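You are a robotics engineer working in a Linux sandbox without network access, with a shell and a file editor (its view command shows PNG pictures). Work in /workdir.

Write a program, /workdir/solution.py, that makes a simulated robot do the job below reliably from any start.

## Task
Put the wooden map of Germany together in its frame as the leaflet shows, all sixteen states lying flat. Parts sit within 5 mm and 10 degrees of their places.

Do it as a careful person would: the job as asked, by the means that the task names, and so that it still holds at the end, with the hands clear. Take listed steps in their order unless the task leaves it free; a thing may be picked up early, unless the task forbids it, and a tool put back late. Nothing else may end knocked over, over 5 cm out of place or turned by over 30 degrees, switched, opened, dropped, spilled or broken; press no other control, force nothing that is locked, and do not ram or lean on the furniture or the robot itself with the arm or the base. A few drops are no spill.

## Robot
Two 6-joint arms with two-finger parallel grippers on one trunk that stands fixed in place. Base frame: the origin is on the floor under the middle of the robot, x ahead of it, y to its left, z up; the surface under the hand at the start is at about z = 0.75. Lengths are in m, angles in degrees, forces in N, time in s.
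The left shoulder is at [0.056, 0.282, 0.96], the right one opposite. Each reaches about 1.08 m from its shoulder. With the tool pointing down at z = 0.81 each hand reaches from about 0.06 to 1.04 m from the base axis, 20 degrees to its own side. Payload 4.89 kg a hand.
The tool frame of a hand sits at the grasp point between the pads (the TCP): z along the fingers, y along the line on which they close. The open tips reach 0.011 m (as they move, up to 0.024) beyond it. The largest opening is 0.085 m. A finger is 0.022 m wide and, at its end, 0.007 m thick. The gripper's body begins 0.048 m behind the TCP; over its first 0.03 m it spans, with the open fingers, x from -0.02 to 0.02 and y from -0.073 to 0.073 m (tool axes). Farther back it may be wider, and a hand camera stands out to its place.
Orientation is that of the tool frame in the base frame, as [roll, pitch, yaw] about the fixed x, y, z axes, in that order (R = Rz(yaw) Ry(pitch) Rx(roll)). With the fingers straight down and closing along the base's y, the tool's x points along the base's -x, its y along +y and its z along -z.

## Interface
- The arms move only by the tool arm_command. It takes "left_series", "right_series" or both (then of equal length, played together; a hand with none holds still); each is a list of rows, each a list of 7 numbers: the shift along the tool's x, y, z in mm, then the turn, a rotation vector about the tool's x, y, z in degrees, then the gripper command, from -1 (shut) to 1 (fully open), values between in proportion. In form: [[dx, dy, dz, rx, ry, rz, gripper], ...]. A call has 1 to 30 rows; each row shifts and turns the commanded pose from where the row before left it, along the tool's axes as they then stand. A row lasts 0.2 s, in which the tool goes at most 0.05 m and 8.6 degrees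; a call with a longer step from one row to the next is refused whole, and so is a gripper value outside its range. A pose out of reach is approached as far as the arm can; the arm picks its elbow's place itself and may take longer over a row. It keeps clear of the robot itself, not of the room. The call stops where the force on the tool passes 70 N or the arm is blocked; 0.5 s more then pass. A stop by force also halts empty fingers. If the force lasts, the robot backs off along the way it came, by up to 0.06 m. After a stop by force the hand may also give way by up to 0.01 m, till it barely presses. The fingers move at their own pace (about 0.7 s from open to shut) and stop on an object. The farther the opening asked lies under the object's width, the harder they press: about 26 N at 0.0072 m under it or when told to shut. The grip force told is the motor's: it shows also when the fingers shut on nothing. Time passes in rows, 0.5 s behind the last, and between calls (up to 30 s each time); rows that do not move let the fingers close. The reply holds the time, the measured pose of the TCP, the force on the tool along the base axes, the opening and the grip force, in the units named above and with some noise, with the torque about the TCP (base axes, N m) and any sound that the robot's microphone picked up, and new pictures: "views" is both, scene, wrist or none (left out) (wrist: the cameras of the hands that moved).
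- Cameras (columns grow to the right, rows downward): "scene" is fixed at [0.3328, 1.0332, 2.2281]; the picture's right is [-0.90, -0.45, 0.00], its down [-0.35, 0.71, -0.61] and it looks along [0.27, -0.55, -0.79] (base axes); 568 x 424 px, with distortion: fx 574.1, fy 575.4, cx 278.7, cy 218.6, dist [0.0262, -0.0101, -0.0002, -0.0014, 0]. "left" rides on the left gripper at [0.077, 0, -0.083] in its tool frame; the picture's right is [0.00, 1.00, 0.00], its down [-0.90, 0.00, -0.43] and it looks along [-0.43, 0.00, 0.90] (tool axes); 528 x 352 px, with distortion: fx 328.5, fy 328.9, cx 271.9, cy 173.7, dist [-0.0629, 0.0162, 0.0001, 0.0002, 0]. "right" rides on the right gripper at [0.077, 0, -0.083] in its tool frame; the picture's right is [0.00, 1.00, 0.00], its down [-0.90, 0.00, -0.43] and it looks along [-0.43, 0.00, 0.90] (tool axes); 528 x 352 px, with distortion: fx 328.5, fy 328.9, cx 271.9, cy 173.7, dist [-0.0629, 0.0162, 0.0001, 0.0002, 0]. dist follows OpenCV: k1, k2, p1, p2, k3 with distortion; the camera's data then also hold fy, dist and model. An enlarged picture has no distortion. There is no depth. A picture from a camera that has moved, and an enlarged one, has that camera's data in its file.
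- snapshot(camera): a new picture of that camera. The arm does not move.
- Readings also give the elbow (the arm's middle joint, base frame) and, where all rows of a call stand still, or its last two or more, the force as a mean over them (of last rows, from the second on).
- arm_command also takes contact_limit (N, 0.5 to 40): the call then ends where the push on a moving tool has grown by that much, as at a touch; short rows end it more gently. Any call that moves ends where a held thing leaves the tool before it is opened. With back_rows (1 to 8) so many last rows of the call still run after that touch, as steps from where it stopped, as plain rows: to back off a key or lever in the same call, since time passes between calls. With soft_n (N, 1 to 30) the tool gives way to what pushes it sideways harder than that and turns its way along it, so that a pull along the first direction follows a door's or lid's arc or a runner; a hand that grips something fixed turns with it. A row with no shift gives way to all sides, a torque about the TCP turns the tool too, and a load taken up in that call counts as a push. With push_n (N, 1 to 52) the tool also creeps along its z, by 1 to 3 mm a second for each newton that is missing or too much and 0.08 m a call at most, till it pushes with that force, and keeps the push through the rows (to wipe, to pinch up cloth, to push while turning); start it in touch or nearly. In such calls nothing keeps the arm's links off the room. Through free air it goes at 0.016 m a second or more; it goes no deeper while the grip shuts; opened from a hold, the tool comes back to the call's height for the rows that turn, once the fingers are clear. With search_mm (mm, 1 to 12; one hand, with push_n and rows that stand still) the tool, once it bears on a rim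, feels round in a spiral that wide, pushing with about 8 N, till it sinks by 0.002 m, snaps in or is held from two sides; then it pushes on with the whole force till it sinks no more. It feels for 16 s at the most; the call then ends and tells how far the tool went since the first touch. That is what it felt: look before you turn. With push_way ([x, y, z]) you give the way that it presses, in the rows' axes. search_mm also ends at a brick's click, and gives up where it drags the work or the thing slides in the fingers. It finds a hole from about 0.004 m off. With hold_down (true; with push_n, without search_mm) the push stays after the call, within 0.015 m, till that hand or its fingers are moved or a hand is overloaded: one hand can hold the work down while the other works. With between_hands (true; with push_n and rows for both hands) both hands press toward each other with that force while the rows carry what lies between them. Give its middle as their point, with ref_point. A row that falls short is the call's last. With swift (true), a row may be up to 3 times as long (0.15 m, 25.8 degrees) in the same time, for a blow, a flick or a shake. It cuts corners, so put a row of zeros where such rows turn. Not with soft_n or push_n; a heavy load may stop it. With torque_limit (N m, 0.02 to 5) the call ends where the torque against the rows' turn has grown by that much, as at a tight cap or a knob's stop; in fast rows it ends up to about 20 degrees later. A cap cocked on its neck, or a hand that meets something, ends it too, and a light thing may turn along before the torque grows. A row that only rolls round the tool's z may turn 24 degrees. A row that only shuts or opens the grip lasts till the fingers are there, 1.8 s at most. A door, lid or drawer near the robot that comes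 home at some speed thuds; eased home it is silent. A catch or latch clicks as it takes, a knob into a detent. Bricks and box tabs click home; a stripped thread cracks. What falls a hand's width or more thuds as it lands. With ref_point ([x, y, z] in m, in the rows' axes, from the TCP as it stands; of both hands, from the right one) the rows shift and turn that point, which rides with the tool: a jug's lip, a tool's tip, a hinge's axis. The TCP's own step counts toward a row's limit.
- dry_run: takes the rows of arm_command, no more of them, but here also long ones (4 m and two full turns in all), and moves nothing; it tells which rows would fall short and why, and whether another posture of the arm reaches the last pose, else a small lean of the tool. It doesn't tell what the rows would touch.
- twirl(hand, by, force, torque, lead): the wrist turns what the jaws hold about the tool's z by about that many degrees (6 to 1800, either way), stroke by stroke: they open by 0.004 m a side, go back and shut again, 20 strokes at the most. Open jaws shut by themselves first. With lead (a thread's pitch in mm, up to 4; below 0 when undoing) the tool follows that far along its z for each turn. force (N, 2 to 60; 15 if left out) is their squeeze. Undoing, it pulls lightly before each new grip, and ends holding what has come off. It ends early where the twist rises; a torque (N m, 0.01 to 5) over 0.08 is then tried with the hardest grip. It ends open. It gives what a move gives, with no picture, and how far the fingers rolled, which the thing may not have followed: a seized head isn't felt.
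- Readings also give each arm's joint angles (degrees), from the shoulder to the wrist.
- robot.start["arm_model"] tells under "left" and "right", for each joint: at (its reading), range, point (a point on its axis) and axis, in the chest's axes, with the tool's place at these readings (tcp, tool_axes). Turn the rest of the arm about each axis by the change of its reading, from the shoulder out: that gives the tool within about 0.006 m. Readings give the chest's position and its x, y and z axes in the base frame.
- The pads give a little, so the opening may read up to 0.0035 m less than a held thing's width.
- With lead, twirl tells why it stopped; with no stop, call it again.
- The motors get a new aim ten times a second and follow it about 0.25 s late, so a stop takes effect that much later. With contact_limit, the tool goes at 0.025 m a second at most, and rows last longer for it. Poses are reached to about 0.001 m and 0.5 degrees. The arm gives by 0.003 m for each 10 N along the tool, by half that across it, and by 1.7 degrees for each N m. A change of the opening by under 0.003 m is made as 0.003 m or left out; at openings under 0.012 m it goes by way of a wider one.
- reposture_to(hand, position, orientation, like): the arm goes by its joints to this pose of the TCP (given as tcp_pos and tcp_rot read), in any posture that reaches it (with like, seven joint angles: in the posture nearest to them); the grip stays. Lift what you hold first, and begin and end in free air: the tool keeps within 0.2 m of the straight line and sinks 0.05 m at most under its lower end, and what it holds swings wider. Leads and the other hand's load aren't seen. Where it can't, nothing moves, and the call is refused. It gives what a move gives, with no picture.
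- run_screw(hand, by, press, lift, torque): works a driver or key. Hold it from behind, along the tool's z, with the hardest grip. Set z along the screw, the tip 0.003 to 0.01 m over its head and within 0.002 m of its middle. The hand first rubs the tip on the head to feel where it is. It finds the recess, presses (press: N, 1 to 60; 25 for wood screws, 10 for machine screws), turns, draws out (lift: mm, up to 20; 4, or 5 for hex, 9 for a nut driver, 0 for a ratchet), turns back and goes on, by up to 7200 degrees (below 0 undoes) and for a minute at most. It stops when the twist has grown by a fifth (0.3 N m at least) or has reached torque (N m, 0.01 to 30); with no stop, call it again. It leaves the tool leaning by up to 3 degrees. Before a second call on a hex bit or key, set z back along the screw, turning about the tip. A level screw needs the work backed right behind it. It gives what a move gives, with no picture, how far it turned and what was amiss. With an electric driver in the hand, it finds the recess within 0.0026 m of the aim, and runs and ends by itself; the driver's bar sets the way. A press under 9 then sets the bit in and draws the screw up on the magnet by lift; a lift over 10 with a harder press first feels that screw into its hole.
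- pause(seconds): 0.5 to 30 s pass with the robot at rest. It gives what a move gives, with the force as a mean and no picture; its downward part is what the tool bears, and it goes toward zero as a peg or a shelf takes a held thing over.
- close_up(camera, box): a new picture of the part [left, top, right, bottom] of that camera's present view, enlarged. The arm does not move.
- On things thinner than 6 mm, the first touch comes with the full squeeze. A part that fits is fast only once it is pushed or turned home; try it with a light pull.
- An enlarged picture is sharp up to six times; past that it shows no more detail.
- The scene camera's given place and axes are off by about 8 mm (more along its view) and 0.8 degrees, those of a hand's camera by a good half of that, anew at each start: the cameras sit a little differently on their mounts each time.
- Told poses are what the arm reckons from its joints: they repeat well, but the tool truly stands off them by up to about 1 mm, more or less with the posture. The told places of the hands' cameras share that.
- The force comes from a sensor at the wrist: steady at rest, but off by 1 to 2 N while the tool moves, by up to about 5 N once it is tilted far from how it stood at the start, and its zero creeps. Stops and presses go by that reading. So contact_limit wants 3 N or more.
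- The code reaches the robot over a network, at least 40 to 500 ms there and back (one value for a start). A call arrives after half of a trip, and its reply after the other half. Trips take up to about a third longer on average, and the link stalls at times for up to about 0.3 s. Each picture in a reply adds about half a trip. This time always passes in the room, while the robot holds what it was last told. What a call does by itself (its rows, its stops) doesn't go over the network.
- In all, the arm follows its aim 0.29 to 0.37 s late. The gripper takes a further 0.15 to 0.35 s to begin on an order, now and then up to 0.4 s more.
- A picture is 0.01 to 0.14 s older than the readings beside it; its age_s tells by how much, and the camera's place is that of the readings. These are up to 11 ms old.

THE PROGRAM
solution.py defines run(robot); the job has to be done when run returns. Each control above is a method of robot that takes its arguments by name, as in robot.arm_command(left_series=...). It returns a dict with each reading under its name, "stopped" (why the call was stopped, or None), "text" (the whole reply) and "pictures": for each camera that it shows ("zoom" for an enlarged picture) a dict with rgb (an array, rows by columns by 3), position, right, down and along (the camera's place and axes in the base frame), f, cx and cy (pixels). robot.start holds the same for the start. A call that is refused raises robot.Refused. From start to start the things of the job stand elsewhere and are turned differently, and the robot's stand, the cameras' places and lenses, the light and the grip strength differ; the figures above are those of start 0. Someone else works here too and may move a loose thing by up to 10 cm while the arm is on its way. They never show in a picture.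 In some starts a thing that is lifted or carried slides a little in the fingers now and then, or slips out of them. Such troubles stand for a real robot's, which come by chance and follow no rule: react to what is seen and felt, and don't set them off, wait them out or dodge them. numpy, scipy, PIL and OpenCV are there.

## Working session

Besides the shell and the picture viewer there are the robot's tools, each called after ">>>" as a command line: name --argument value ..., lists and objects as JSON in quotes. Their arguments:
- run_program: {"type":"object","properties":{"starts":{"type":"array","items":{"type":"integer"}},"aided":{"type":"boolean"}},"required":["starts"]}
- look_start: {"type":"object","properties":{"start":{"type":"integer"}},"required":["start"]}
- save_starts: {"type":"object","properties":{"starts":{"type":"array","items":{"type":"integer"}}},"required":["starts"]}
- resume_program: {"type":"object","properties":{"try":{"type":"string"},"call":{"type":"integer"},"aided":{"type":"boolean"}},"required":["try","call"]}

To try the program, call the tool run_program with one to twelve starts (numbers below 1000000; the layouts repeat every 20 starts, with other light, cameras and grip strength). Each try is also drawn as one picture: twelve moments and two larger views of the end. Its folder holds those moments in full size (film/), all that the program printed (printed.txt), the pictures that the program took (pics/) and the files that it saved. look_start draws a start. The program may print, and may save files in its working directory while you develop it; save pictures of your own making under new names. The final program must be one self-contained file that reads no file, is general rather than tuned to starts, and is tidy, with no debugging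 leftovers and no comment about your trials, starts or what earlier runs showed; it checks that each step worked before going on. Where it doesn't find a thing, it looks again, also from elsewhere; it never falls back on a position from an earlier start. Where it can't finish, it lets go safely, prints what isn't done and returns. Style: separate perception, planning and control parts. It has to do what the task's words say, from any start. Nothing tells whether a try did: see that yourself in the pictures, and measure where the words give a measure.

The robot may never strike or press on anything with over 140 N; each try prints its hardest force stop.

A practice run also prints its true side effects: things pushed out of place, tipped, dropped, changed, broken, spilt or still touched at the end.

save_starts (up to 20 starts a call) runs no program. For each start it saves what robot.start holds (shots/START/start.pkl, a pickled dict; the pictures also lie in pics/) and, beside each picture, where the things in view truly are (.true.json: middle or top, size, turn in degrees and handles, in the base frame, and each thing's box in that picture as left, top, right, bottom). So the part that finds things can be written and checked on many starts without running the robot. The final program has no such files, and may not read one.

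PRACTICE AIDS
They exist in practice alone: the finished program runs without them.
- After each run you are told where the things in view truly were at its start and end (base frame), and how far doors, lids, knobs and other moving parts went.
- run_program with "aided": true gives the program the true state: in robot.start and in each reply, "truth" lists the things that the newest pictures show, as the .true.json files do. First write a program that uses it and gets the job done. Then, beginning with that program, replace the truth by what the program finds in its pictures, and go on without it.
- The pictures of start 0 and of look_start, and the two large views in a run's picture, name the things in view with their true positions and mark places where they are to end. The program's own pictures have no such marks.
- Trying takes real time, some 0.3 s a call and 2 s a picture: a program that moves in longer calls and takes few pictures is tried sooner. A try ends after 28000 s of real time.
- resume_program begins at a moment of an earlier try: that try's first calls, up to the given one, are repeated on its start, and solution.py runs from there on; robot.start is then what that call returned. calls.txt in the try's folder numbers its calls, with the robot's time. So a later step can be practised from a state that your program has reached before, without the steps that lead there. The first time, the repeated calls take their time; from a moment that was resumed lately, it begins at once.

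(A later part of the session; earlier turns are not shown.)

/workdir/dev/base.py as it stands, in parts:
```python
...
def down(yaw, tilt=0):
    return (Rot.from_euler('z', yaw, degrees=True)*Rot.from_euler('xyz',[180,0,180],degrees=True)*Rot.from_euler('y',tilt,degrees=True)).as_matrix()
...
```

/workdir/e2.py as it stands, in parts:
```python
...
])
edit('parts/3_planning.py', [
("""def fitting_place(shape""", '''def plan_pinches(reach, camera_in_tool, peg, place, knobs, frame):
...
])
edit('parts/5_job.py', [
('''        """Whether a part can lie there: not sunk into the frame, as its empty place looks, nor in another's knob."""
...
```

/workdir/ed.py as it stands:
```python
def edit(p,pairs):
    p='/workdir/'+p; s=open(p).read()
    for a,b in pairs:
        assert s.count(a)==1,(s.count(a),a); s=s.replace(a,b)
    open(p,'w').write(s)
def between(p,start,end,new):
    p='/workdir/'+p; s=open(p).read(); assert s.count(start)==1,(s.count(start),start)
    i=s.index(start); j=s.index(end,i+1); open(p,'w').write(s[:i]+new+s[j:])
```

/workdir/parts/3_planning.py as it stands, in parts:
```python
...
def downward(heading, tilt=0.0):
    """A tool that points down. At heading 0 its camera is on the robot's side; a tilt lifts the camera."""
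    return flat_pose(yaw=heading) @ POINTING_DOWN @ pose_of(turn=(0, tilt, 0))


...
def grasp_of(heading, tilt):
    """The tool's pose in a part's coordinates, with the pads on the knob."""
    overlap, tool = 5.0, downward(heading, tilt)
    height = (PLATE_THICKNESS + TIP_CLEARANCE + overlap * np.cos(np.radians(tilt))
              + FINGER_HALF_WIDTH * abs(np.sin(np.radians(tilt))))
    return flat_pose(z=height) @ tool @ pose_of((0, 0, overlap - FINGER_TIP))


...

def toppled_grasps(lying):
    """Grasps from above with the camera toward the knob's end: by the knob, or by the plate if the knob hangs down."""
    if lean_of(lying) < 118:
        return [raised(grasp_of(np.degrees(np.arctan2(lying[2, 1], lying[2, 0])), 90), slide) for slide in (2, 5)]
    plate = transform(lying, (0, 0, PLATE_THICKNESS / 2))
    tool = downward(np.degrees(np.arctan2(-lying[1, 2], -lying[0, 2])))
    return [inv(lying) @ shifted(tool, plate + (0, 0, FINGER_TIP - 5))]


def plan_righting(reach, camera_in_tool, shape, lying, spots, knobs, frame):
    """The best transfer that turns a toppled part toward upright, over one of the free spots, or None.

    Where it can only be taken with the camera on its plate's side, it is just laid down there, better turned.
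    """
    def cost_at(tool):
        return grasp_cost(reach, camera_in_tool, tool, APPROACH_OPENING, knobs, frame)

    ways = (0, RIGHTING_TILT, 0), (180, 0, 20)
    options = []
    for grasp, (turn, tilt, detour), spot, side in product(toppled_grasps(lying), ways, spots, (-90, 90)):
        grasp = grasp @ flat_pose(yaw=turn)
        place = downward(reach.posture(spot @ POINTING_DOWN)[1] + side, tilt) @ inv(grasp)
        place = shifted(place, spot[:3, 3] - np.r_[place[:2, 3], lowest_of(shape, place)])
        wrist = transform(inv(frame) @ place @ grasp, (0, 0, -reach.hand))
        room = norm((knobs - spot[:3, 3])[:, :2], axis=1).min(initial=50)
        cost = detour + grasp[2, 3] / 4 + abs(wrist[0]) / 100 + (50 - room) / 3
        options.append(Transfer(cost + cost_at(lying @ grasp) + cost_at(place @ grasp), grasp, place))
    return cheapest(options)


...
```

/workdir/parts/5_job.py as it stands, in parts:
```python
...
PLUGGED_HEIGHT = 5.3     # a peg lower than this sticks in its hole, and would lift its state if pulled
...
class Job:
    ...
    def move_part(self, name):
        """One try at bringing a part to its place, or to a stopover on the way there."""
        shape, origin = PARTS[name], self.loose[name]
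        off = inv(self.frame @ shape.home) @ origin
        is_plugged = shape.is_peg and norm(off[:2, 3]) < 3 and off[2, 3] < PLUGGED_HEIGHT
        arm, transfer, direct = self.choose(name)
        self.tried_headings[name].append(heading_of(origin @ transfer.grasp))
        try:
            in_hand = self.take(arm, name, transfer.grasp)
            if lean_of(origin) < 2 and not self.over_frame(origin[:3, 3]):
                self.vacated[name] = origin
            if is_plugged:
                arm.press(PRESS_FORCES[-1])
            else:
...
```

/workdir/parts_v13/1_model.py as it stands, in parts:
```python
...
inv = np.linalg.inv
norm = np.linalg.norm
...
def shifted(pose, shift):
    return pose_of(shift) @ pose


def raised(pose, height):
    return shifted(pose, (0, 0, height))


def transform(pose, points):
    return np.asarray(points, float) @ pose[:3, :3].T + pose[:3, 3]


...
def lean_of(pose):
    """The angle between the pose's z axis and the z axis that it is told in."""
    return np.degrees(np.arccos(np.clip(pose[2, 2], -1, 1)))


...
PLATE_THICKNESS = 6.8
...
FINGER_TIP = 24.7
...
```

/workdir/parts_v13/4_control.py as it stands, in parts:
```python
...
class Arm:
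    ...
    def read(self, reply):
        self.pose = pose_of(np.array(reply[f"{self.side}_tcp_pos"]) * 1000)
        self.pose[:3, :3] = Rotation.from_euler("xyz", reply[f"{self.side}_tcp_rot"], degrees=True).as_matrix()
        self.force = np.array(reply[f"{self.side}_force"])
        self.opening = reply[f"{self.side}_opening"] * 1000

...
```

```bash
cd /workdir; cp parts_v13/3_planning.py parts/3_planning.py; cat > e3.py <<'E'
from ed import edit, between
edit('parts/5_job.py', [
("""        is_plugged = shape.is_peg and norm(off[:2, 3]) < 3 and off[2, 3] < PLUGGED_HEIGHT
""", """        is_plugged = shape.is_peg and norm(off[:2, 3]) < 3 and off[2, 3] < PLUGGED_HEIGHT and lean_of(off) < 6
"""),
])
between('parts/3_planning.py', 'def toppled_grasps(lying):', 'def plan_righting(', '''def toppled_grasps(shape, lying):
    """Grasps from above with the camera toward the knob's end: by the knob, or by the plate if the knob hangs down."""
    if lean_of(lying) < 118:
        across_knob = grasp_of(np.degrees(np.arctan2(lying[2, 1], lying[2, 0])), 90)
        return [raised(across_knob, slide) for slide in ((2, 5, -12) if shape.is_peg else (2, 5))]
    plate = transform(lying, (0, 0, PLATE_THICKNESS / 2))
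    tool = downward(np.degrees(np.arctan2(-lying[1, 2], -lying[0, 2])))
    return [inv(lying) @ shifted(tool, plate + (0, 0, FINGER_TIP - 5))]


''')
edit('parts/3_planning.py', [
("product(toppled_grasps(lying), ways", "product(toppled_grasps(shape, lying), ways"),
])
E
python3 e3.py; python3 - <<'E'
import re
src=open('/workdir/parts/1_model.py').read()+open('/workdir/parts/2_perception.py').read()+open('/workdir/parts/3_planning.py').read()
exec(src)
for s in (2,5,-12):
    g=raised(grasp_of(0,90),s); print(s,np.round(g,1)[:3], transform(g,(0,0,FINGER_TIP)))
E
```

```text
2 [[-0.   0.  -1.  19.7]
 [ 0.   1.   0.   0. ]
 [ 1.   0.  -0.  22.8]] [-5.   0.  22.8]
5 [[-0.   0.  -1.  19.7]
 [ 0.   1.   0.   0. ]
 [ 1.   0.  -0.  25.8]] [-5.   0.  25.8]
-12 [[-0.   0.  -1.  19.7]
 [ 0.   1.   0.   0. ]
 [ 1.   0.  -0.   8.8]] [-5.   0.   8.8]
```

```bash
cd /workdir; cp parts_v13/3_planning.py parts/3_planning.py; ./build.sh dev; cat dev/cock.py >> solution.py; python3 -c "import ast;ast.parse(open('solution.py').read())"; cat build.sh
```

```text
2059 solution.py
#!/bin/bash
cd /workdir; cat parts/*.py > solution.py
if [ "$1" = dev ]; then cat dev/hook.py >> solution.py; fi
python3 -c "import ast;ast.parse(open('/workdir/solution.py').read())"; wc -l solution.py
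```

>>> run_program --starts '[200,206,213,215]' --aided true

```text
start 200: the program ran to its end; ended at 2818 s after 1562 calls; force stops 0; side effects: none; picture: runs/017_start200/film.png
truly, at the start (base frame, m): map frame middle [0.77, 0.052, 0.757], turned -90.0 degrees; bavaria piece middle [0.68, 0.297, 0.766], turned -20.0 degrees; lower saxony piece middle [0.674, -0.173, 0.766], turned -157.0 degrees; north rhine-westphalia piece middle [0.876, -0.332, 0.766], turned -88.0 degrees; baden-wuerttemberg piece middle [0.898, 0.292, 0.766], turned -158.0 degrees; brandenburg piece middle [0.671, 0.438, 0.766], turned -152.0 degrees; mecklenburg piece middle [0.654, -0.329, 0.766], turned -95.0 degrees; saxony-anhalt piece middle [0.881, -0.189, 0.766], turned -150.0 degrees; hesse piece middle [0.877, 0.448, 0.766], turned -40.0 degrees; rhineland-palatinate piece middle [0.773, 0.444, 0.766], turned -30.0 degrees; saxony piece middle [0.715, -0.337, 0.766], turned -99.0 degrees; thuringia piece middle [0.832, -0.248, 0.766], turned -105.0 degrees; schleswig-holstein piece middle [0.85, 0.372, 0.766], turned -112.0 degrees; saarland piece middle [0.788, 0.338, 0.766], turned -70.0 degrees; hamburg peg middle [0.903, -0.254, 0.766], turned -149.0 degrees; bremen peg middle [0.784, -0.308, 0.766], turned 88.0 degrees
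truly, at the end (base frame, m): map frame middle [0.77, 0.052, 0.757], turned -90.0 degrees; bavaria piece middle [0.684, 0.028, 0.77], turned -90.0 degrees; lower saxony piece middle [0.831, 0.085, 0.77], turned -90.0 degrees; north rhine-westphalia piece middle [0.78, 0.121, 0.77], turned -90.0 degrees; baden-wuerttemberg piece middle [0.674, 0.087, 0.77], turned -90.0 degrees; brandenburg piece middle [0.822, -0.011, 0.773], turned -90.0 degrees; mecklenburg piece middle [0.881, 0.001, 0.77], turned -90.0 degrees; saxony-anhalt piece middle [0.806, 0.019, 0.77], turned -90.0 degrees; hesse piece middle [0.747, 0.087, 0.77], turned -90.0 degrees; rhineland-palatinate piece middle [0.723, 0.13, 0.77], turned -90.0 degrees; saxony piece middle [0.763, -0.023, 0.77], turned -90.0 degrees; thuringia piece middle [0.764, 0.033, 0.77], turned -89.0 degrees; schleswig-holstein piece middle [0.891, 0.068, 0.77], turned -89.0 degrees; saarland piece middle [0.701, 0.141, 0.77], turned -90.0 degrees; hamburg peg middle [0.866, 0.063, 0.77], turned -114.0 degrees; bremen peg middle [0.848, 0.092, 0.77], turned 111.0 degrees
North Rhine-Westphalia: stopped in row 5 (right hand): the held thing left the tool; the commanded pose is now the measured one
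Saarland: d
Berlin: d
Berlin: stopped in row 6 (right hand): the force on the tool changed by as much as was asked; the commanded pose now lies on the row's line, as far along as the tool got
Berlin: it does not go in
Bremen: d
Bremen: stopped in row 6 (left hand): the force on the tool changed by as much as was asked; the commanded pose now lies on the row's line, as far along as the tool got
Bremen: it does not go in
Hamburg: d
Berlin: stopped in row 7 (right hand): the force on the tool changed by as much as was asked; the commanded pose now lies on the row's line, as far along as the tool got
Brandenburg: it does not lie well in its place
Brandenburg: it is not where it was
Brandenburg: it does not lie well in its place
Brandenburg: it does not lie well in its place
Brandenburg: it does not lie well in its place
Brandenburg: it does not lie well in its place
Brandenburg: it does not lie well in its place
Bremen: it is not where it was
Brandenburg: it is not where it was
Brandenburg: it does not lie well in its place
Brandenburg: it does not go in
Brandenburg: it does not lie well in its place
Brandenburg: it does not lie well in its place
Brandenburg: it is not where it was
Brandenburg: it does not go in
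Brandenburg: it does not lie well in its place
Brandenburg: it is not where it was
Brandenburg: it does not go in
Brandenburg: it does not lie well in its place
Brandenburg: it does not lie well in its place
Brandenburg: it does not lie well in its place
Brandenburg: it is not where it was
Brandenburg: it does not lie well in its place
Brandenburg: stopped in row 6 (left hand): the held thing left the tool; the commanded pose is now the measured one
All sixteen states lie in the frame.
robot time 2818, real 4281, cpu 264, pictures 487

start 206: the program ran to its end; ended at 1173 s after 690 calls; force stops 0; side effects: none; picture: runs/017_start206/film.png
truly, at the start (base frame, m): map frame middle [0.684, -0.055, 0.757], turned -90.0 degrees; bavaria piece middle [0.576, 0.203, 0.766], turned -21.0 degrees; lower saxony piece middle [0.573, -0.273, 0.766], turned -157.0 degrees; north rhine-westphalia piece middle [0.776, -0.432, 0.766], turned -88.0 degrees; baden-wuerttemberg piece middle [0.793, 0.193, 0.766], turned -159.0 degrees; brandenburg piece middle [0.571, 0.345, 0.766], turned -154.0 degrees; mecklenburg piece middle [0.554, -0.429, 0.766], turned -95.0 degrees; saxony-anhalt piece middle [0.91, -0.316, 0.762], turned 91.0 degrees; hesse piece middle [0.776, 0.349, 0.766], turned -42.0 degrees; rhineland-palatinate piece middle [0.687, 0.467, 0.762], turned -82.0 degrees; saxony piece middle [0.615, -0.437, 0.766], turned -99.0 degrees; thuringia piece middle [0.778, -0.32, 0.766], turned 85.0 degrees; schleswig-holstein piece middle [0.748, 0.274, 0.766], turned -113.0 degrees; saarland piece middle [0.685, 0.241, 0.766], turned -72.0 degrees; hamburg peg middle [0.703, -0.424, 0.766], turned 172.0 degrees; bremen peg middle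 [0.674, -0.322, 0.766], turned -93.0 degrees
truly, at the end (base frame, m): map frame middle [0.684, -0.055, 0.757], turned -90.0 degrees; bavaria piece middle [0.597, -0.079, 0.77], turned -90.0 degrees; lower saxony piece middle [0.744, -0.024, 0.77], turned -90.0 degrees; north rhine-westphalia piece middle [0.696, 0.015, 0.77], turned -91.0 degrees; baden-wuerttemberg piece middle [0.587, -0.02, 0.77], turned -90.0 degrees; brandenburg piece middle [0.736, -0.119, 0.772], turned -90.0 degrees; mecklenburg piece middle [0.794, -0.106, 0.77], turned -90.0 degrees; saxony-anhalt piece middle [0.719, -0.09, 0.77], turned -90.0 degrees; hesse piece middle [0.661, -0.019, 0.77], turned -91.0 degrees; rhineland-palatinate piece middle [0.638, 0.024, 0.77], turned -90.0 degrees; saxony piece middle [0.677, -0.131, 0.77], turned -90.0 degrees; thuringia piece middle [0.677, -0.075, 0.77], turned -90.0 degrees; schleswig-holstein piece middle [0.804, -0.04, 0.77], turned -89.0 degrees; saarland piece middle [0.616, 0.034, 0.77], turned -90.0 degrees; hamburg peg middle [0.78, -0.045, 0.77], turned -148.0 degrees; bremen peg middle [0.762, -0.017, 0.77], turned -51.0 degrees
Saarland: d
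Thuringia: it is not where it was
Berlin: d
Berlin: it does not lie well in its place
Berlin: it does not lie well in its place
Berlin: it is not where it was
Bremen: d
Bremen: stopped in row 7 (left hand): the force on the tool changed by as much as was asked; the commanded pose now lies on the row's line, as far along as the tool got
Bremen: it does not go in
Hamburg: d
Bremen: it is not where it was
All sixteen states lie in the frame.
robot time 1173, real 1636, cpu 90, pictures 211

start 213: the program ran to its end; ended at 1493 s after 804 calls; force stops 0; side effects: none; picture: runs/017_start213/film.png
truly, at the start (base frame, m): map frame middle [0.593, 0.054, 0.757], turned -91.0 degrees; bavaria piece middle [0.516, 0.302, 0.766], turned 173.0 degrees; lower saxony piece middle [0.515, -0.188, 0.766], turned 114.0 degrees; north rhine-westphalia piece middle [0.726, -0.332, 0.766], turned -88.0 degrees; baden-wuerttemberg piece middle [0.744, 0.293, 0.766], turned -159.0 degrees; brandenburg piece middle [0.521, 0.445, 0.766], turned -154.0 degrees; mecklenburg piece middle [0.504, -0.329, 0.766], turned -95.0 degrees; saxony-anhalt piece middle [0.881, -0.193, 0.762], turned 63.0 degrees; hesse piece middle [0.663, 0.568, 0.762], turned 140.0 degrees; rhineland-palatinate piece middle [0.623, 0.448, 0.766], turned -32.0 degrees; saxony piece middle [0.565, -0.337, 0.766], turned -99.0 degrees; thuringia piece middle [0.635, -0.23, 0.766], turned 1.0 degrees; schleswig-holstein piece middle [0.698, 0.374, 0.766], turned -113.0 degrees; saarland piece middle [0.635, 0.341, 0.766], turned -72.0 degrees; hamburg peg middle [0.753, -0.254, 0.766], turned -149.0 degrees; bremen peg middle [0.638, -0.352, 0.766], turned 79.0 degrees
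truly, at the end (base frame, m): map frame middle [0.593, 0.054, 0.757], turned -91.0 degrees; bavaria piece middle [0.505, 0.033, 0.77], turned -90.0 degrees; lower saxony piece middle [0.654, 0.086, 0.771], turned -91.0 degrees; north rhine-westphalia piece middle [0.605, 0.124, 0.77], turned -91.0 degrees; baden-wuerttemberg piece middle [0.497, 0.092, 0.77], turned -90.0 degrees; brandenburg piece middle [0.645, -0.009, 0.77], turned -92.0 degrees; mecklenburg piece middle [0.702, 0.002, 0.77], turned -92.0 degrees; saxony-anhalt piece middle [0.628, 0.02, 0.77], turned -92.0 degrees; hesse piece middle [0.57, 0.092, 0.77], turned -91.0 degrees; rhineland-palatinate piece middle [0.548, 0.134, 0.77], turned -91.0 degrees; saxony piece middle [0.585, -0.02, 0.77], turned -90.0 degrees; thuringia piece middle [0.585, 0.037, 0.77], turned -91.0 degrees; schleswig-holstein piece middle [0.713, 0.068, 0.77], turned -92.0 degrees; saarland piece middle [0.526, 0.145, 0.77], turned -91.0 degrees; hamburg peg middle [0.689, 0.064, 0.77], turned -132.0 degrees; bremen peg middle [0.671, 0.093, 0.771], turned 112.0 degrees
Baden-Wuerttemberg: stopped in row 6 (left hand): the held thing left the tool; the commanded pose is now the measured one
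Saarland: d
Hesse: it is not where it was
Berlin: d
Bremen: d
Bremen: stopped in row 5 (right hand): the force on the tool changed by as much as was asked; the commanded pose now lies on the row's line, as far along as the tool got
Bremen: stopped in row 6 (right hand): the force on the tool changed by as much as was asked; the commanded pose now lies on the row's line, as far along as the tool got
Hamburg: d
Bremen: it is not where it was
Bremen: stopped in row 5 (left hand): the force on the tool changed by as much as was asked; the commanded pose now lies on the row's line, as far along as the tool got
Bremen: stopped in row 4 (left hand): the force on the tool changed by as much as was asked; the commanded pose now lies on the row's line, as far along as the tool got
Bremen: stopped in row 5 (left hand): the force on the tool changed by as much as was asked; the commanded pose now lies on the row's line, as far along as the tool got
Bremen: stopped in row 6 (left hand): the force on the tool changed by as much as was asked; the commanded pose now lies on the row's line, as far along as the tool got
Bremen: stopped in row 6 (left hand): the force on the tool changed by as much as was asked; the commanded pose now lies on the row's line, as far along as the tool got
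Bremen: stopped in row 6 (left hand): the force on the tool changed by as much as was asked; the commanded pose now lies on the row's line, as far along as the tool got
Bremen: it is not where it was
Not in the frame: Bremen
robot time 1493, real 1944, cpu 185, pictures 266

start 215: the program ran to its end; ended at 1060 s after 644 calls; force stops 0; side effects: none; picture: runs/017_start215/film.png
truly, at the start (base frame, m): map frame middle [0.675, -0.049, 0.757], turned -92.0 degrees; bavaria piece middle [0.576, 0.204, 0.766], turned -21.0 degrees; lower saxony piece middle [0.574, -0.273, 0.766], turned -157.0 degrees; north rhine-westphalia piece middle [0.777, -0.432, 0.766], turned -88.0 degrees; baden-wuerttemberg piece middle [0.793, 0.193, 0.766], turned -159.0 degrees; brandenburg piece middle [0.571, 0.345, 0.766], turned -154.0 degrees; mecklenburg piece middle [0.554, -0.428, 0.766], turned -95.0 degrees; saxony-anhalt piece middle [0.922, -0.301, 0.762], turned 26.0 degrees; hesse piece middle [0.731, 0.462, 0.762], turned -90.0 degrees; rhineland-palatinate piece middle [0.673, 0.348, 0.766], turned -32.0 degrees; saxony piece middle [0.615, -0.437, 0.766], turned -99.0 degrees; thuringia piece middle [0.732, -0.348, 0.766], turned -105.0 degrees; schleswig-holstein piece middle [0.748, 0.274, 0.766], turned -113.0 degrees; saarland piece middle [0.685, 0.242, 0.766], turned -72.0 degrees; hamburg peg middle [0.803, -0.354, 0.766], turned -149.0 degrees; bremen peg middle [0.69, -0.433, 0.766], turned -178.0 degrees
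truly, at the end (base frame, m): map frame middle [0.675, -0.049, 0.757], turned -92.0 degrees; bavaria piece middle [0.588, -0.069, 0.77], turned -92.0 degrees; lower saxony piece middle [0.737, -0.019, 0.77], turned -92.0 degrees; north rhine-westphalia piece middle [0.69, 0.019, 0.77], turned -92.0 degrees; baden-wuerttemberg piece middle [0.58, -0.009, 0.77], turned -93.0 degrees; brandenburg piece middle [0.724, -0.115, 0.77], turned -92.0 degrees; mecklenburg piece middle [0.782, -0.105, 0.77], turned -92.0 degrees; saxony-anhalt piece middle [0.708, -0.084, 0.77], turned -92.0 degrees; hesse piece middle [0.654, -0.013, 0.77], turned -92.0 degrees; rhineland-palatinate piece middle [0.632, 0.031, 0.77], turned -92.0 degrees; saxony piece middle [0.664, -0.124, 0.77], turned -92.0 degrees; thuringia piece middle [0.668, -0.068, 0.77], turned -92.0 degrees; schleswig-holstein piece middle [0.795, -0.038, 0.77], turned -92.0 degrees; saarland piece middle [0.61, 0.043, 0.77], turned -92.0 degrees; hamburg peg middle [0.771, -0.041, 0.77], turned -125.0 degrees; bremen peg middle [0.748, -0.016, 0.771], turned -167.0 degrees
Saxony-Anhalt: stopped in row 20 (right hand): the held thing left the tool; the commanded pose is now the measured one
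Baden-Wuerttemberg: stopped in row 10 (left hand): the held thing left the tool; the commanded pose is now the measured one
Saarland: d
Berlin: d
Berlin: stopped in row 5 (left hand): the held thing left the tool; the commanded pose is now the measured one
Berlin: no hand can take it
Berlin: no hand can take it
Berlin: no hand can take it
Berlin: no hand can take it
Berlin: no hand can take it
Berlin: no hand can take it
Berlin: no hand can take it
Berlin: no hand can take it
Berlin: no hand can take it
Bremen: d
Bremen: no hand can take it
Bremen: no hand can take it
Bremen: no hand can take it
Bremen: no hand can take it
Bremen: no hand can take it
Bremen: no hand can take it
Bremen: no hand can take it
Bremen: no hand can take it
Bremen: no hand can take it
Bremen: no hand can take it
Hamburg: d
Not in the frame: Berlin, Bremen
robot time 1060, real 1203, cpu 77, pictures 230
```

```bash
cd /workdir; awk '/DROP Berlin/{f=1} f' runs/017_start200/dev.txt | grep -v "register\|toppled v" | cut -c1-190 | head -90
```

```text
  DROP Berlin off 1.3 height 22 view 87
  set down, hand at [823.0, -20.0, 892.0] v87 t=573.6
  [109] lying v88 Berlin sup 0.46/114 cred 0.46 at [824.9, -20.8, 763.0] -0.0 lean 0.0 moved [-1.9, 1.8, 1.2]
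  [110] tilted v88 Berlin sup 1.00/116 cred 1.00 at [824.6, -20.2, 763.1] 7.2 lean 7.8
spot Berlin at [825.0, -20.0, 750.0] -> True last v88 t=584.7 cpu=31
  [112] check v89 Berlin sup 0.59/168 off [-0.9, -1.0, 0.1, 0.6, -0.1, 0.0]
  !! check: it does not lie well in its place t=589.5
  [114] check v89 Berlin sup 0.44/333 off [-2.0, 0.2, 0.3, 0.6, -0.3, 0.0]
  !! check: it does not lie well in its place t=593.4
recheck Berlin -> False loose True t=593.4
== Berlin right cost 5.4 tilt -0 heading 67->30 direct True t=593.4 cpu=32
  [115] lying v93 Berlin sup 0.99/116 cred 0.99 at [824.0, -20.6, 764.4] 7.2 lean 7.8 moved [-0.6, -0.4, 1.3]
      sink 20.0 went [-0.1, 0.2, -20.2] left -0.2 F [-0.7, -0.4, 0.4] op 26.5
  [116] held v94 Berlin sup 0.92/85 slid [-0.24, -0.28, 0.22] [0.0, -0.8, 0.0] off [0.4, 0.1, 37.9, 0.8, -0.1, 60.2]
      sink 55.3 went [-0.1, 0.3, -34.2] left 21.1 F [-0.1, -0.6, 0.7] op 12.0
  set down, hand at [881.0, -180.0, 844.0] v96 t=621.0
  [118] lying v97 Berlin sup 0.67/116 cred 0.67 at [881.9, -179.6, 758.0] 2.6 lean 0.0 moved [-1.8, -0.1, 3.5]
  [119] tilted v97 Berlin sup 0.99/114 cred 0.99 at [880.8, -179.6, 761.5] 0.1 lean 0.5
spot Berlin at [881.0, -180.0, 750.0] -> True last v97 t=626.1 cpu=36
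== Berlin right cost 2.5 tilt -0 heading -70->20 direct True t=626.1 cpu=36
  [120] lying v98 Berlin sup 0.98/116 cred 0.98 at [880.9, -178.7, 763.0] 2.0 lean 0.0 moved [0.1, 1.0, 1.5]
      sink 20.0 went [-0.2, -0.3, -20.3] left -0.3 F [0.1, -0.2, 0.5] op 26.5
  [121] held v99 Berlin sup 0.96/92 slid [-1.29, -0.13, 4.42] [-0.0, 1.9, 0.0] off [-0.5, 1.9, 33.3, -0.7, 3.0, 179.8]
  [123] held v101 Berlin sup 0.89/88 slid [0.18, 0.0, -0.5] [0.0, 0.8, -0.0] off [-0.1, -0.9, 11.3, -0.3, 1.0, 179.9]
      align miss [-0.05, -0.06, 1.0] rot [-0.0, 0.0, 0.0] aim [0.0, 0.0, -1.0]
      sink 14.0 went [0.8, -0.1, -1.5] left 12.5 F [0.1, -0.6, 2.2] op 12.0
  [125] held v103 Berlin sup 0.73/89 slid [-0.29, -0.04, 0.03] [-0.0, -0.3, 0.0] off [0.1, -0.8, 9.7, 0.2, -0.2, 179.9]
      align miss [-0.06, 0.05, -0.04] rot [0.4, -0.6, 0.0] aim [-0.2, -0.2, 0.1]
      sink 13.0 went [0.1, 0.1, -0.4] left 12.6 F [0.3, -0.5, 0.6] op 12.0
  [127] held v105 Berlin sup 0.74/89 slid [-0.0, -0.09, 0.05] [0.0, -0.2, 0.0] off [-0.3, -0.7, 9.7, 0.3, -0.8, 179.9]
      align miss [0.13, -0.04, 0.31] rot [-1.0, -0.6, 0.1] aim [-0.4, 0.2, -0.3]
      sink 13.3 went [0.1, -0.1, -0.5] left 12.8 F [0.0, -0.4, 0.9] op 12.0
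  [129] held v107 Berlin sup 0.75/91 slid [0.15, -0.11, 0.07] [0.0, -0.5, 0.0] off [-0.5, -0.3, 9.9, 0.1, -0.9, 179.9]
      align miss [-0.2, 0.08, -0.09] rot [0.1, -0.5, -0.0] aim [0.6, -0.0, 0.1]
      sink 12.9 went [0.5, 0.3, -0.2] left 12.7 F [0.2, -0.7, 0.8] op 12.0
  [131] held v109 Berlin sup 0.77/91 slid [-0.38, 0.16, -0.01] [0.0, -0.2, -0.0] off [-0.3, -0.7, 9.8, 0.0, -0.5, 179.9]
      align miss [0.01, -0.23, -0.13] rot [-0.4, 0.0, -0.0] aim [-0.0, -0.0, 0.1]
      sink 12.9 went [0.0, 0.0, -0.3] left 12.6 F [0.2, -0.6, 0.7] op 12.0
  !! insert: it does not go in t=684.5
      sink 56.0 went [0.3, 0.5, -36.1] left 19.9 F [-0.7, -0.5, 1.4] op 12.0
  set down, hand at [881.0, -179.0, 842.0] v111 t=698.6
  [133] lying v112 Berlin sup 0.97/116 cred 0.97 at [880.9, -179.8, 758.0] 2.7 lean 0.1 moved [-1.1, -0.0, 2.7]
spot Berlin at [881.0, -180.0, 750.0] -> True last v112 t=703.8 cpu=44
== Bremen right cost 4.4 tilt -12 heading 3->30 direct True t=703.8 cpu=45
  [134] lying v113 Bremen sup 0.98/117 cred 0.98 at [783.9, -308.5, 753.9] 2.2 lean 0.0 moved [0.2, -0.1, -0.1]
      sink 20.0 went [0.5, -0.3, -20.1] left -0.1 F [0.2, -1.4, -0.3] op 26.5
  [135] held v114 Bremen sup 0.93/105 slid [-0.27, -0.25, -0.06] [0.0, -0.2, -0.0] off [-0.9, -0.9, 38.5, 0.3, -0.0, 120.1]
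  DROP Bremen off 1.3 height 21 view 116
   TRUTH bremen peg [0.849, 0.092, 0.775] yaw 111.0 tilt 9 [0.762, 0.789]
  set down, hand at [844.0, 91.0, 893.0] v116 t=730.1
  [137] lying v117 Bremen sup 0.54/116 cred 0.54 at [849.6, 90.2, 754.0] 0.0 lean 0.0 moved [-0.2, -1.5, -0.4]
  [138] tilted v117 Bremen sup 0.98/117 cred 0.98 at [849.3, 92.2, 761.8] -5.5 lean 8.7
spot Bremen at [848.0, 94.0, 750.0] -> True last v117 t=742.5 cpu=47
  [140] check v118 Bremen sup 0.62/165 off [0.9, -0.1, 0.4, 0.1, 0.3, -0.0]
  !! check: it does not lie well in its place t=746.9
   TRUTH bremen peg [0.849, 0.092, 0.775] yaw 111.0 tilt 9 [0.762, 0.789]
  [142] check v118 Bremen sup 0.60/335 off [-0.8, 0.1, 0.3, 0.5, 1.1, -0.0]
  !! check: it does not lie well in its place t=750.8
   TRUTH bremen peg [0.849, 0.092, 0.775] yaw 111.0 tilt 9 [0.762, 0.789]
recheck Bremen -> False loose True t=750.8
== Bremen left cost 2.8 tilt -0 heading -86->-20 direct True t=750.8 cpu=48
  [143] lying v122 Bremen sup 0.98/116 cred 0.98 at [848.5, 92.1, 763.0] -5.6 lean 8.5 moved [-0.7, -0.1, 1.2]
      sink 20.0 went [0.1, 0.2, -19.6] left 0.4 F [-1.0, 0.0, 0.6] op 26.0
  [144] held v123 Bremen sup 0.98/88 slid [0.08, -0.64, 0.04] [-0.0, -0.1, 0.0] off [0.5, -0.6, 39.2, -0.2, -0.5, 149.8]
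      sink 55.7 went [0.1, 0.1, -40.1] left 15.6 F [-1.2, -0.8, -0.2] op 12.0
  set down, hand at [899.0, 266.0, 838.0] v125 t=781.4
  [146] lying v126 Bremen sup 0.76/114 cred 0.76 at [899.5, 265.6, 754.0] 0.0 lean 0.1 moved [0.2, -0.8, 0.8]
  [147] tilted v126 Bremen sup 0.80/114 cred 0.80 at [899.5, 266.6, 760.9] -1.7 lean 16.4
  [148] lying v127 Bremen sup 0.51/94 cred 0.36 at [918.6, 239.2, 763.0] -0.0 lean 0.0 moved [1.7, -0.5, 1.5]
  [149] tilted v127 Bremen sup 0.47/110 cred 0.47 at [914.5, 235.4, 760.1] -1.6 lean 26.1
  [150] tilted v125 Bremen sup 0.64/85 cred 0.64 at [867.9, 264.3, 754.2] 1.1 lean 12.8
  [151] lying v129 Bremen sup 0.38/113 cred 0.30 at [867.6, 264.5, 754.2] 0.8 lean 11.3 moved [-0.3, 0.2, -0.0]
  [152] tilted v129 Bremen sup 0.40/120 cred 0.40 at [867.3, 265.7, 754.6] 1.1 lean 7.8
  [153] tilted v125 Bremen sup 0.66/58 cred 0.66 at [927.3, 280.9, 760.5] -0.0 lean 33.1
  [154] lying v130 Bremen sup 0.49/100 cred 0.49 at [927.3, 280.7, 760.0] 0.0 lean 32.9 moved [0.0, -0.1, -0.5]
  [155] tilted v130 Bremen sup 0.53/81 cred 0.53 at [927.9, 281.2, 757.1] 0.0 lean 20.5
spot Bremen at [899.0, 266.0, 750.0] -> True last v130 t=787.0 cpu=59
== Bremen left cost 2.5 tilt -0 heading 70->-20 direct True t=787.0 cpu=59
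  [156] lying v131 Bremen sup 0.75/116 cred 0.75 at [899.3, 266.2, 754.1] -1.9 lean 0.1 moved [-0.1, 0.6, 0.1]
      sink 20.0 went [-0.1, 0.2, -20.6] left -0.6 F [-0.8, -0.8, -0.3] op 26.5
  [157] held v132 Bremen sup 0.89/84 slid [-1.61, -0.55, -0.19] [-0.0, -0.2, -0.0] off [1.6, 0.8, 38.7, -0.1, -0.2, -0.0]
  [159] held v134 Bremen sup 0.83/83 slid [-0.45, 0.08, 0.06] [0.0, -0.2, -0.0] off [0.3, 0.6, 13.4, 0.4, 0.1, -0.0]
      align miss [0.2, -0.02, 2.84] rot [0.7, 2.4, 0.0] aim [-1.6, 0.5, -2.9]
      sink 15.8 went [-0.6, 0.6, 0.1] left 15.9 F [-1.1, -0.9, 1.0] op 12.0
  [161] held v136 Bremen sup 0.85/85 slid [0.35, -0.32, 0.1] [-0.0, -0.1, -0.0] off [-0.2, 0.2, 13.1, 0.2, 0.3, 0.1]
      align miss [0.06, 0.0, 2.81] rot [-0.8, 1.5, 0.0] aim [-0.9, -0.5, -2.8]
      sink 15.8 went [-0.2, 0.0, 0.1] left 15.9 F [-1.5, 0.4, 1.2] op 12.0
  [163] held v138 Bremen sup 0.85/82 slid [0.04, 0.21, 0.05] [-0.0, -0.1, -0.0] off [0.1, 0.2, 12.9, 0.1, 0.0, 0.1]
      align miss [0.18, -0.02, 2.42] rot [0.9, 1.8, -0.0] aim [-1.3, 0.6, -2.4]
      sink 15.4 went [0.1, 0.3, 0.0] left 15.4 F [-0.2, -0.6, 0.0] op 12.0
```

```bash
cd /workdir; awk '/DROP Berlin/{f=1} f' runs/017_start215/dev.txt | grep -v "register\|toppled v" | cut -c1-190 | head -40; echo; awk '/DROP Bremen/{f=1} f' runs/017_start215/dev.txt | grep -v "register\|toppled v" | cut -c1-190 | head -20
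```

```text
  DROP Berlin off 1.2 height 21 view 97
  set down, hand at [728.0, -123.0, 889.0] v97 t=644.8
  [117] lying v98 Berlin sup 0.46/114 cred 0.46 at [730.2, -124.9, 750.0] 0.0 lean 0.0 moved [0.9, -0.2, -1.8]
  [118] tilted v98 Berlin sup 0.96/114 cred 0.96 at [728.3, -123.5, 763.5] -4.3 lean 17.6
spot Berlin at [729.0, -123.0, 750.0] -> True last v98 t=656.9 cpu=34
  [120] check v99 Berlin sup 0.57/166 off [-0.2, -0.7, -0.1, 0.0, 0.6, -0.0]
  !! check: it does not lie well in its place t=662.1
  [122] check v99 Berlin sup 0.59/332 off [0.1, -0.5, -0.5, -0.3, 0.3, 0.0]
  !! check: it does not lie well in its place t=666.1
recheck Berlin -> False loose True t=666.1
== Berlin left cost 2.8 tilt -0 heading -143->8 direct True t=666.1 cpu=35
  [123] lying v103 Berlin sup 0.96/117 cred 0.96 at [729.0, -122.3, 762.9] -4.4 lean 17.7 moved [0.7, 1.1, -0.6]
      sink 20.0 went [-0.6, 0.7, -20.3] left -0.3 F [-0.3, -0.2, -0.1] op 25.9
  !! follow: stopped in row 5 (left hand): the held thing left the tool; the commanded pose is now the measured one t=686.5 at [719.0, -129.0, 830.0] op 0.0
  !! move: stopped in row 5 (left hand): the held thing left the tool; the commanded pose is now the measured one t=686.5 at [719.0, -129.0, 830.0] op 0.0
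  !! carry: stopped in row 5 (left hand): the held thing left the tool; the commanded pose is now the measured one t=686.5
  set down, hand at [719.0, -128.0, 878.0] v104 t=690.5
  [124] lying v105 Berlin sup 0.35/116 cred 0.35 at [731.3, -125.7, 750.0] -0.0 lean 0.0 moved [1.4, -0.8, -1.7]
  [125] tilted v105 Berlin sup 0.63/114 cred 0.63 at [729.5, -125.3, 764.1] -1.9 lean 19.2
spot Berlin at [725.0, -124.0, 750.0] -> True last v105 t=700.5 cpu=37
  [127] check v106 Berlin sup 0.48/166 off [0.5, 0.2, -0.3, 0.3, -0.8, -0.0]
  !! check: it does not lie well in its place t=705.0
  [129] check v106 Berlin sup 0.52/332 off [0.0, 0.1, 0.2, 1.5, -0.2, -0.0]
  !! check: it does not lie well in its place t=708.9
recheck Berlin -> False loose True t=708.9
  !! choose: no hand can take it t=708.9
  set down, hand at [480.0, 479.0, 959.0] v110 t=708.9
  set down, hand at [726.0, -127.0, 842.0] v110 t=708.9
  [131] check v110 Berlin sup 0.54/166 off [0.4, 0.0, -0.3, 0.3, 0.1, -0.0]
  !! check: it does not lie well in its place t=712.8
  [133] check v110 Berlin sup 0.53/331 off [-0.2, 0.0, -0.2, 1.1, 0.4, 0.0]
  !! check: it does not lie well in its place t=716.7
recheck Berlin -> False loose True t=716.7
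  !! choose: no hand can take it t=716.7
  set down, hand at [480.0, 479.0, 959.0] v114 t=716.7
  set down, hand at [727.0, -126.0, 842.0] v114 t=716.7
  [135] check v114 Berlin sup 0.56/166 off [0.1, 0.3, -1.0, 1.3, -0.5, -0.0]
  !! check: it does not lie well in its place t=720.6
  [137] check v114 Berlin sup 0.55/330 off [-0.0, -0.3, 0.3, 1.1, -0.4, -0.0]
  !! check: it does not lie well in its place t=724.5

  DROP Bremen off 3.3 height 21 view 145
   TRUTH bremen peg [0.748, -0.016, 0.771] yaw -167.0 tilt 66 [0.757, 0.785]
  set down, hand at [757.0, -10.0, 890.0] v145 t=800.3
  [165] lying v146 Bremen sup 0.60/114 cred 0.51 at [747.5, -15.6, 754.0] 0.0 lean 0.0 moved [-0.1, -3.0, 0.7]
  [166] tilted v146 Bremen sup 0.62/117 cred 0.62 at [749.6, -19.4, 763.6] -0.8 lean 28.1
  [167] lying v147 Bremen sup 0.45/115 cred 0.33 at [754.7, -14.0, 754.0] 0.0 lean 0.0 moved [-0.3, -0.5, 1.1]
  [168] tilted v147 Bremen sup 0.64/115 cred 0.64 at [757.8, -11.7, 754.0] -0.6 lean 10.2
spot Bremen at [757.0, -10.0, 750.0] -> True last v147 t=804.2 cpu=50
  [170] check v148 Bremen sup 0.45/166 off [-0.9, -0.4, -0.0, 0.4, 0.2, 0.0]
  !! check: it does not lie well in its place t=810.8
   TRUTH bremen peg [0.748, -0.016, 0.771] yaw -167.0 tilt 66 [0.757, 0.785]
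  [172] check v148 Bremen sup 0.50/333 off [2.5, -1.3, -0.8, 0.6, 0.0, -0.0]
  !! check: it does not lie well in its place t=814.9
   TRUTH bremen peg [0.748, -0.016, 0.771] yaw -167.0 tilt 66 [0.757, 0.785]
recheck Bremen -> False loose True t=814.9
  !! choose: no hand can take it t=814.9
  set down, hand at [480.0, 479.0, 959.0] v152 t=814.9
  set down, hand at [755.0, -15.0, 843.0] v152 t=814.9
  [174] check v152 Bremen sup 0.40/166 off [-0.9, -0.4, -0.1, 0.5, 0.2, 0.0]
  !! check: it does not lie well in its place t=819.0
```

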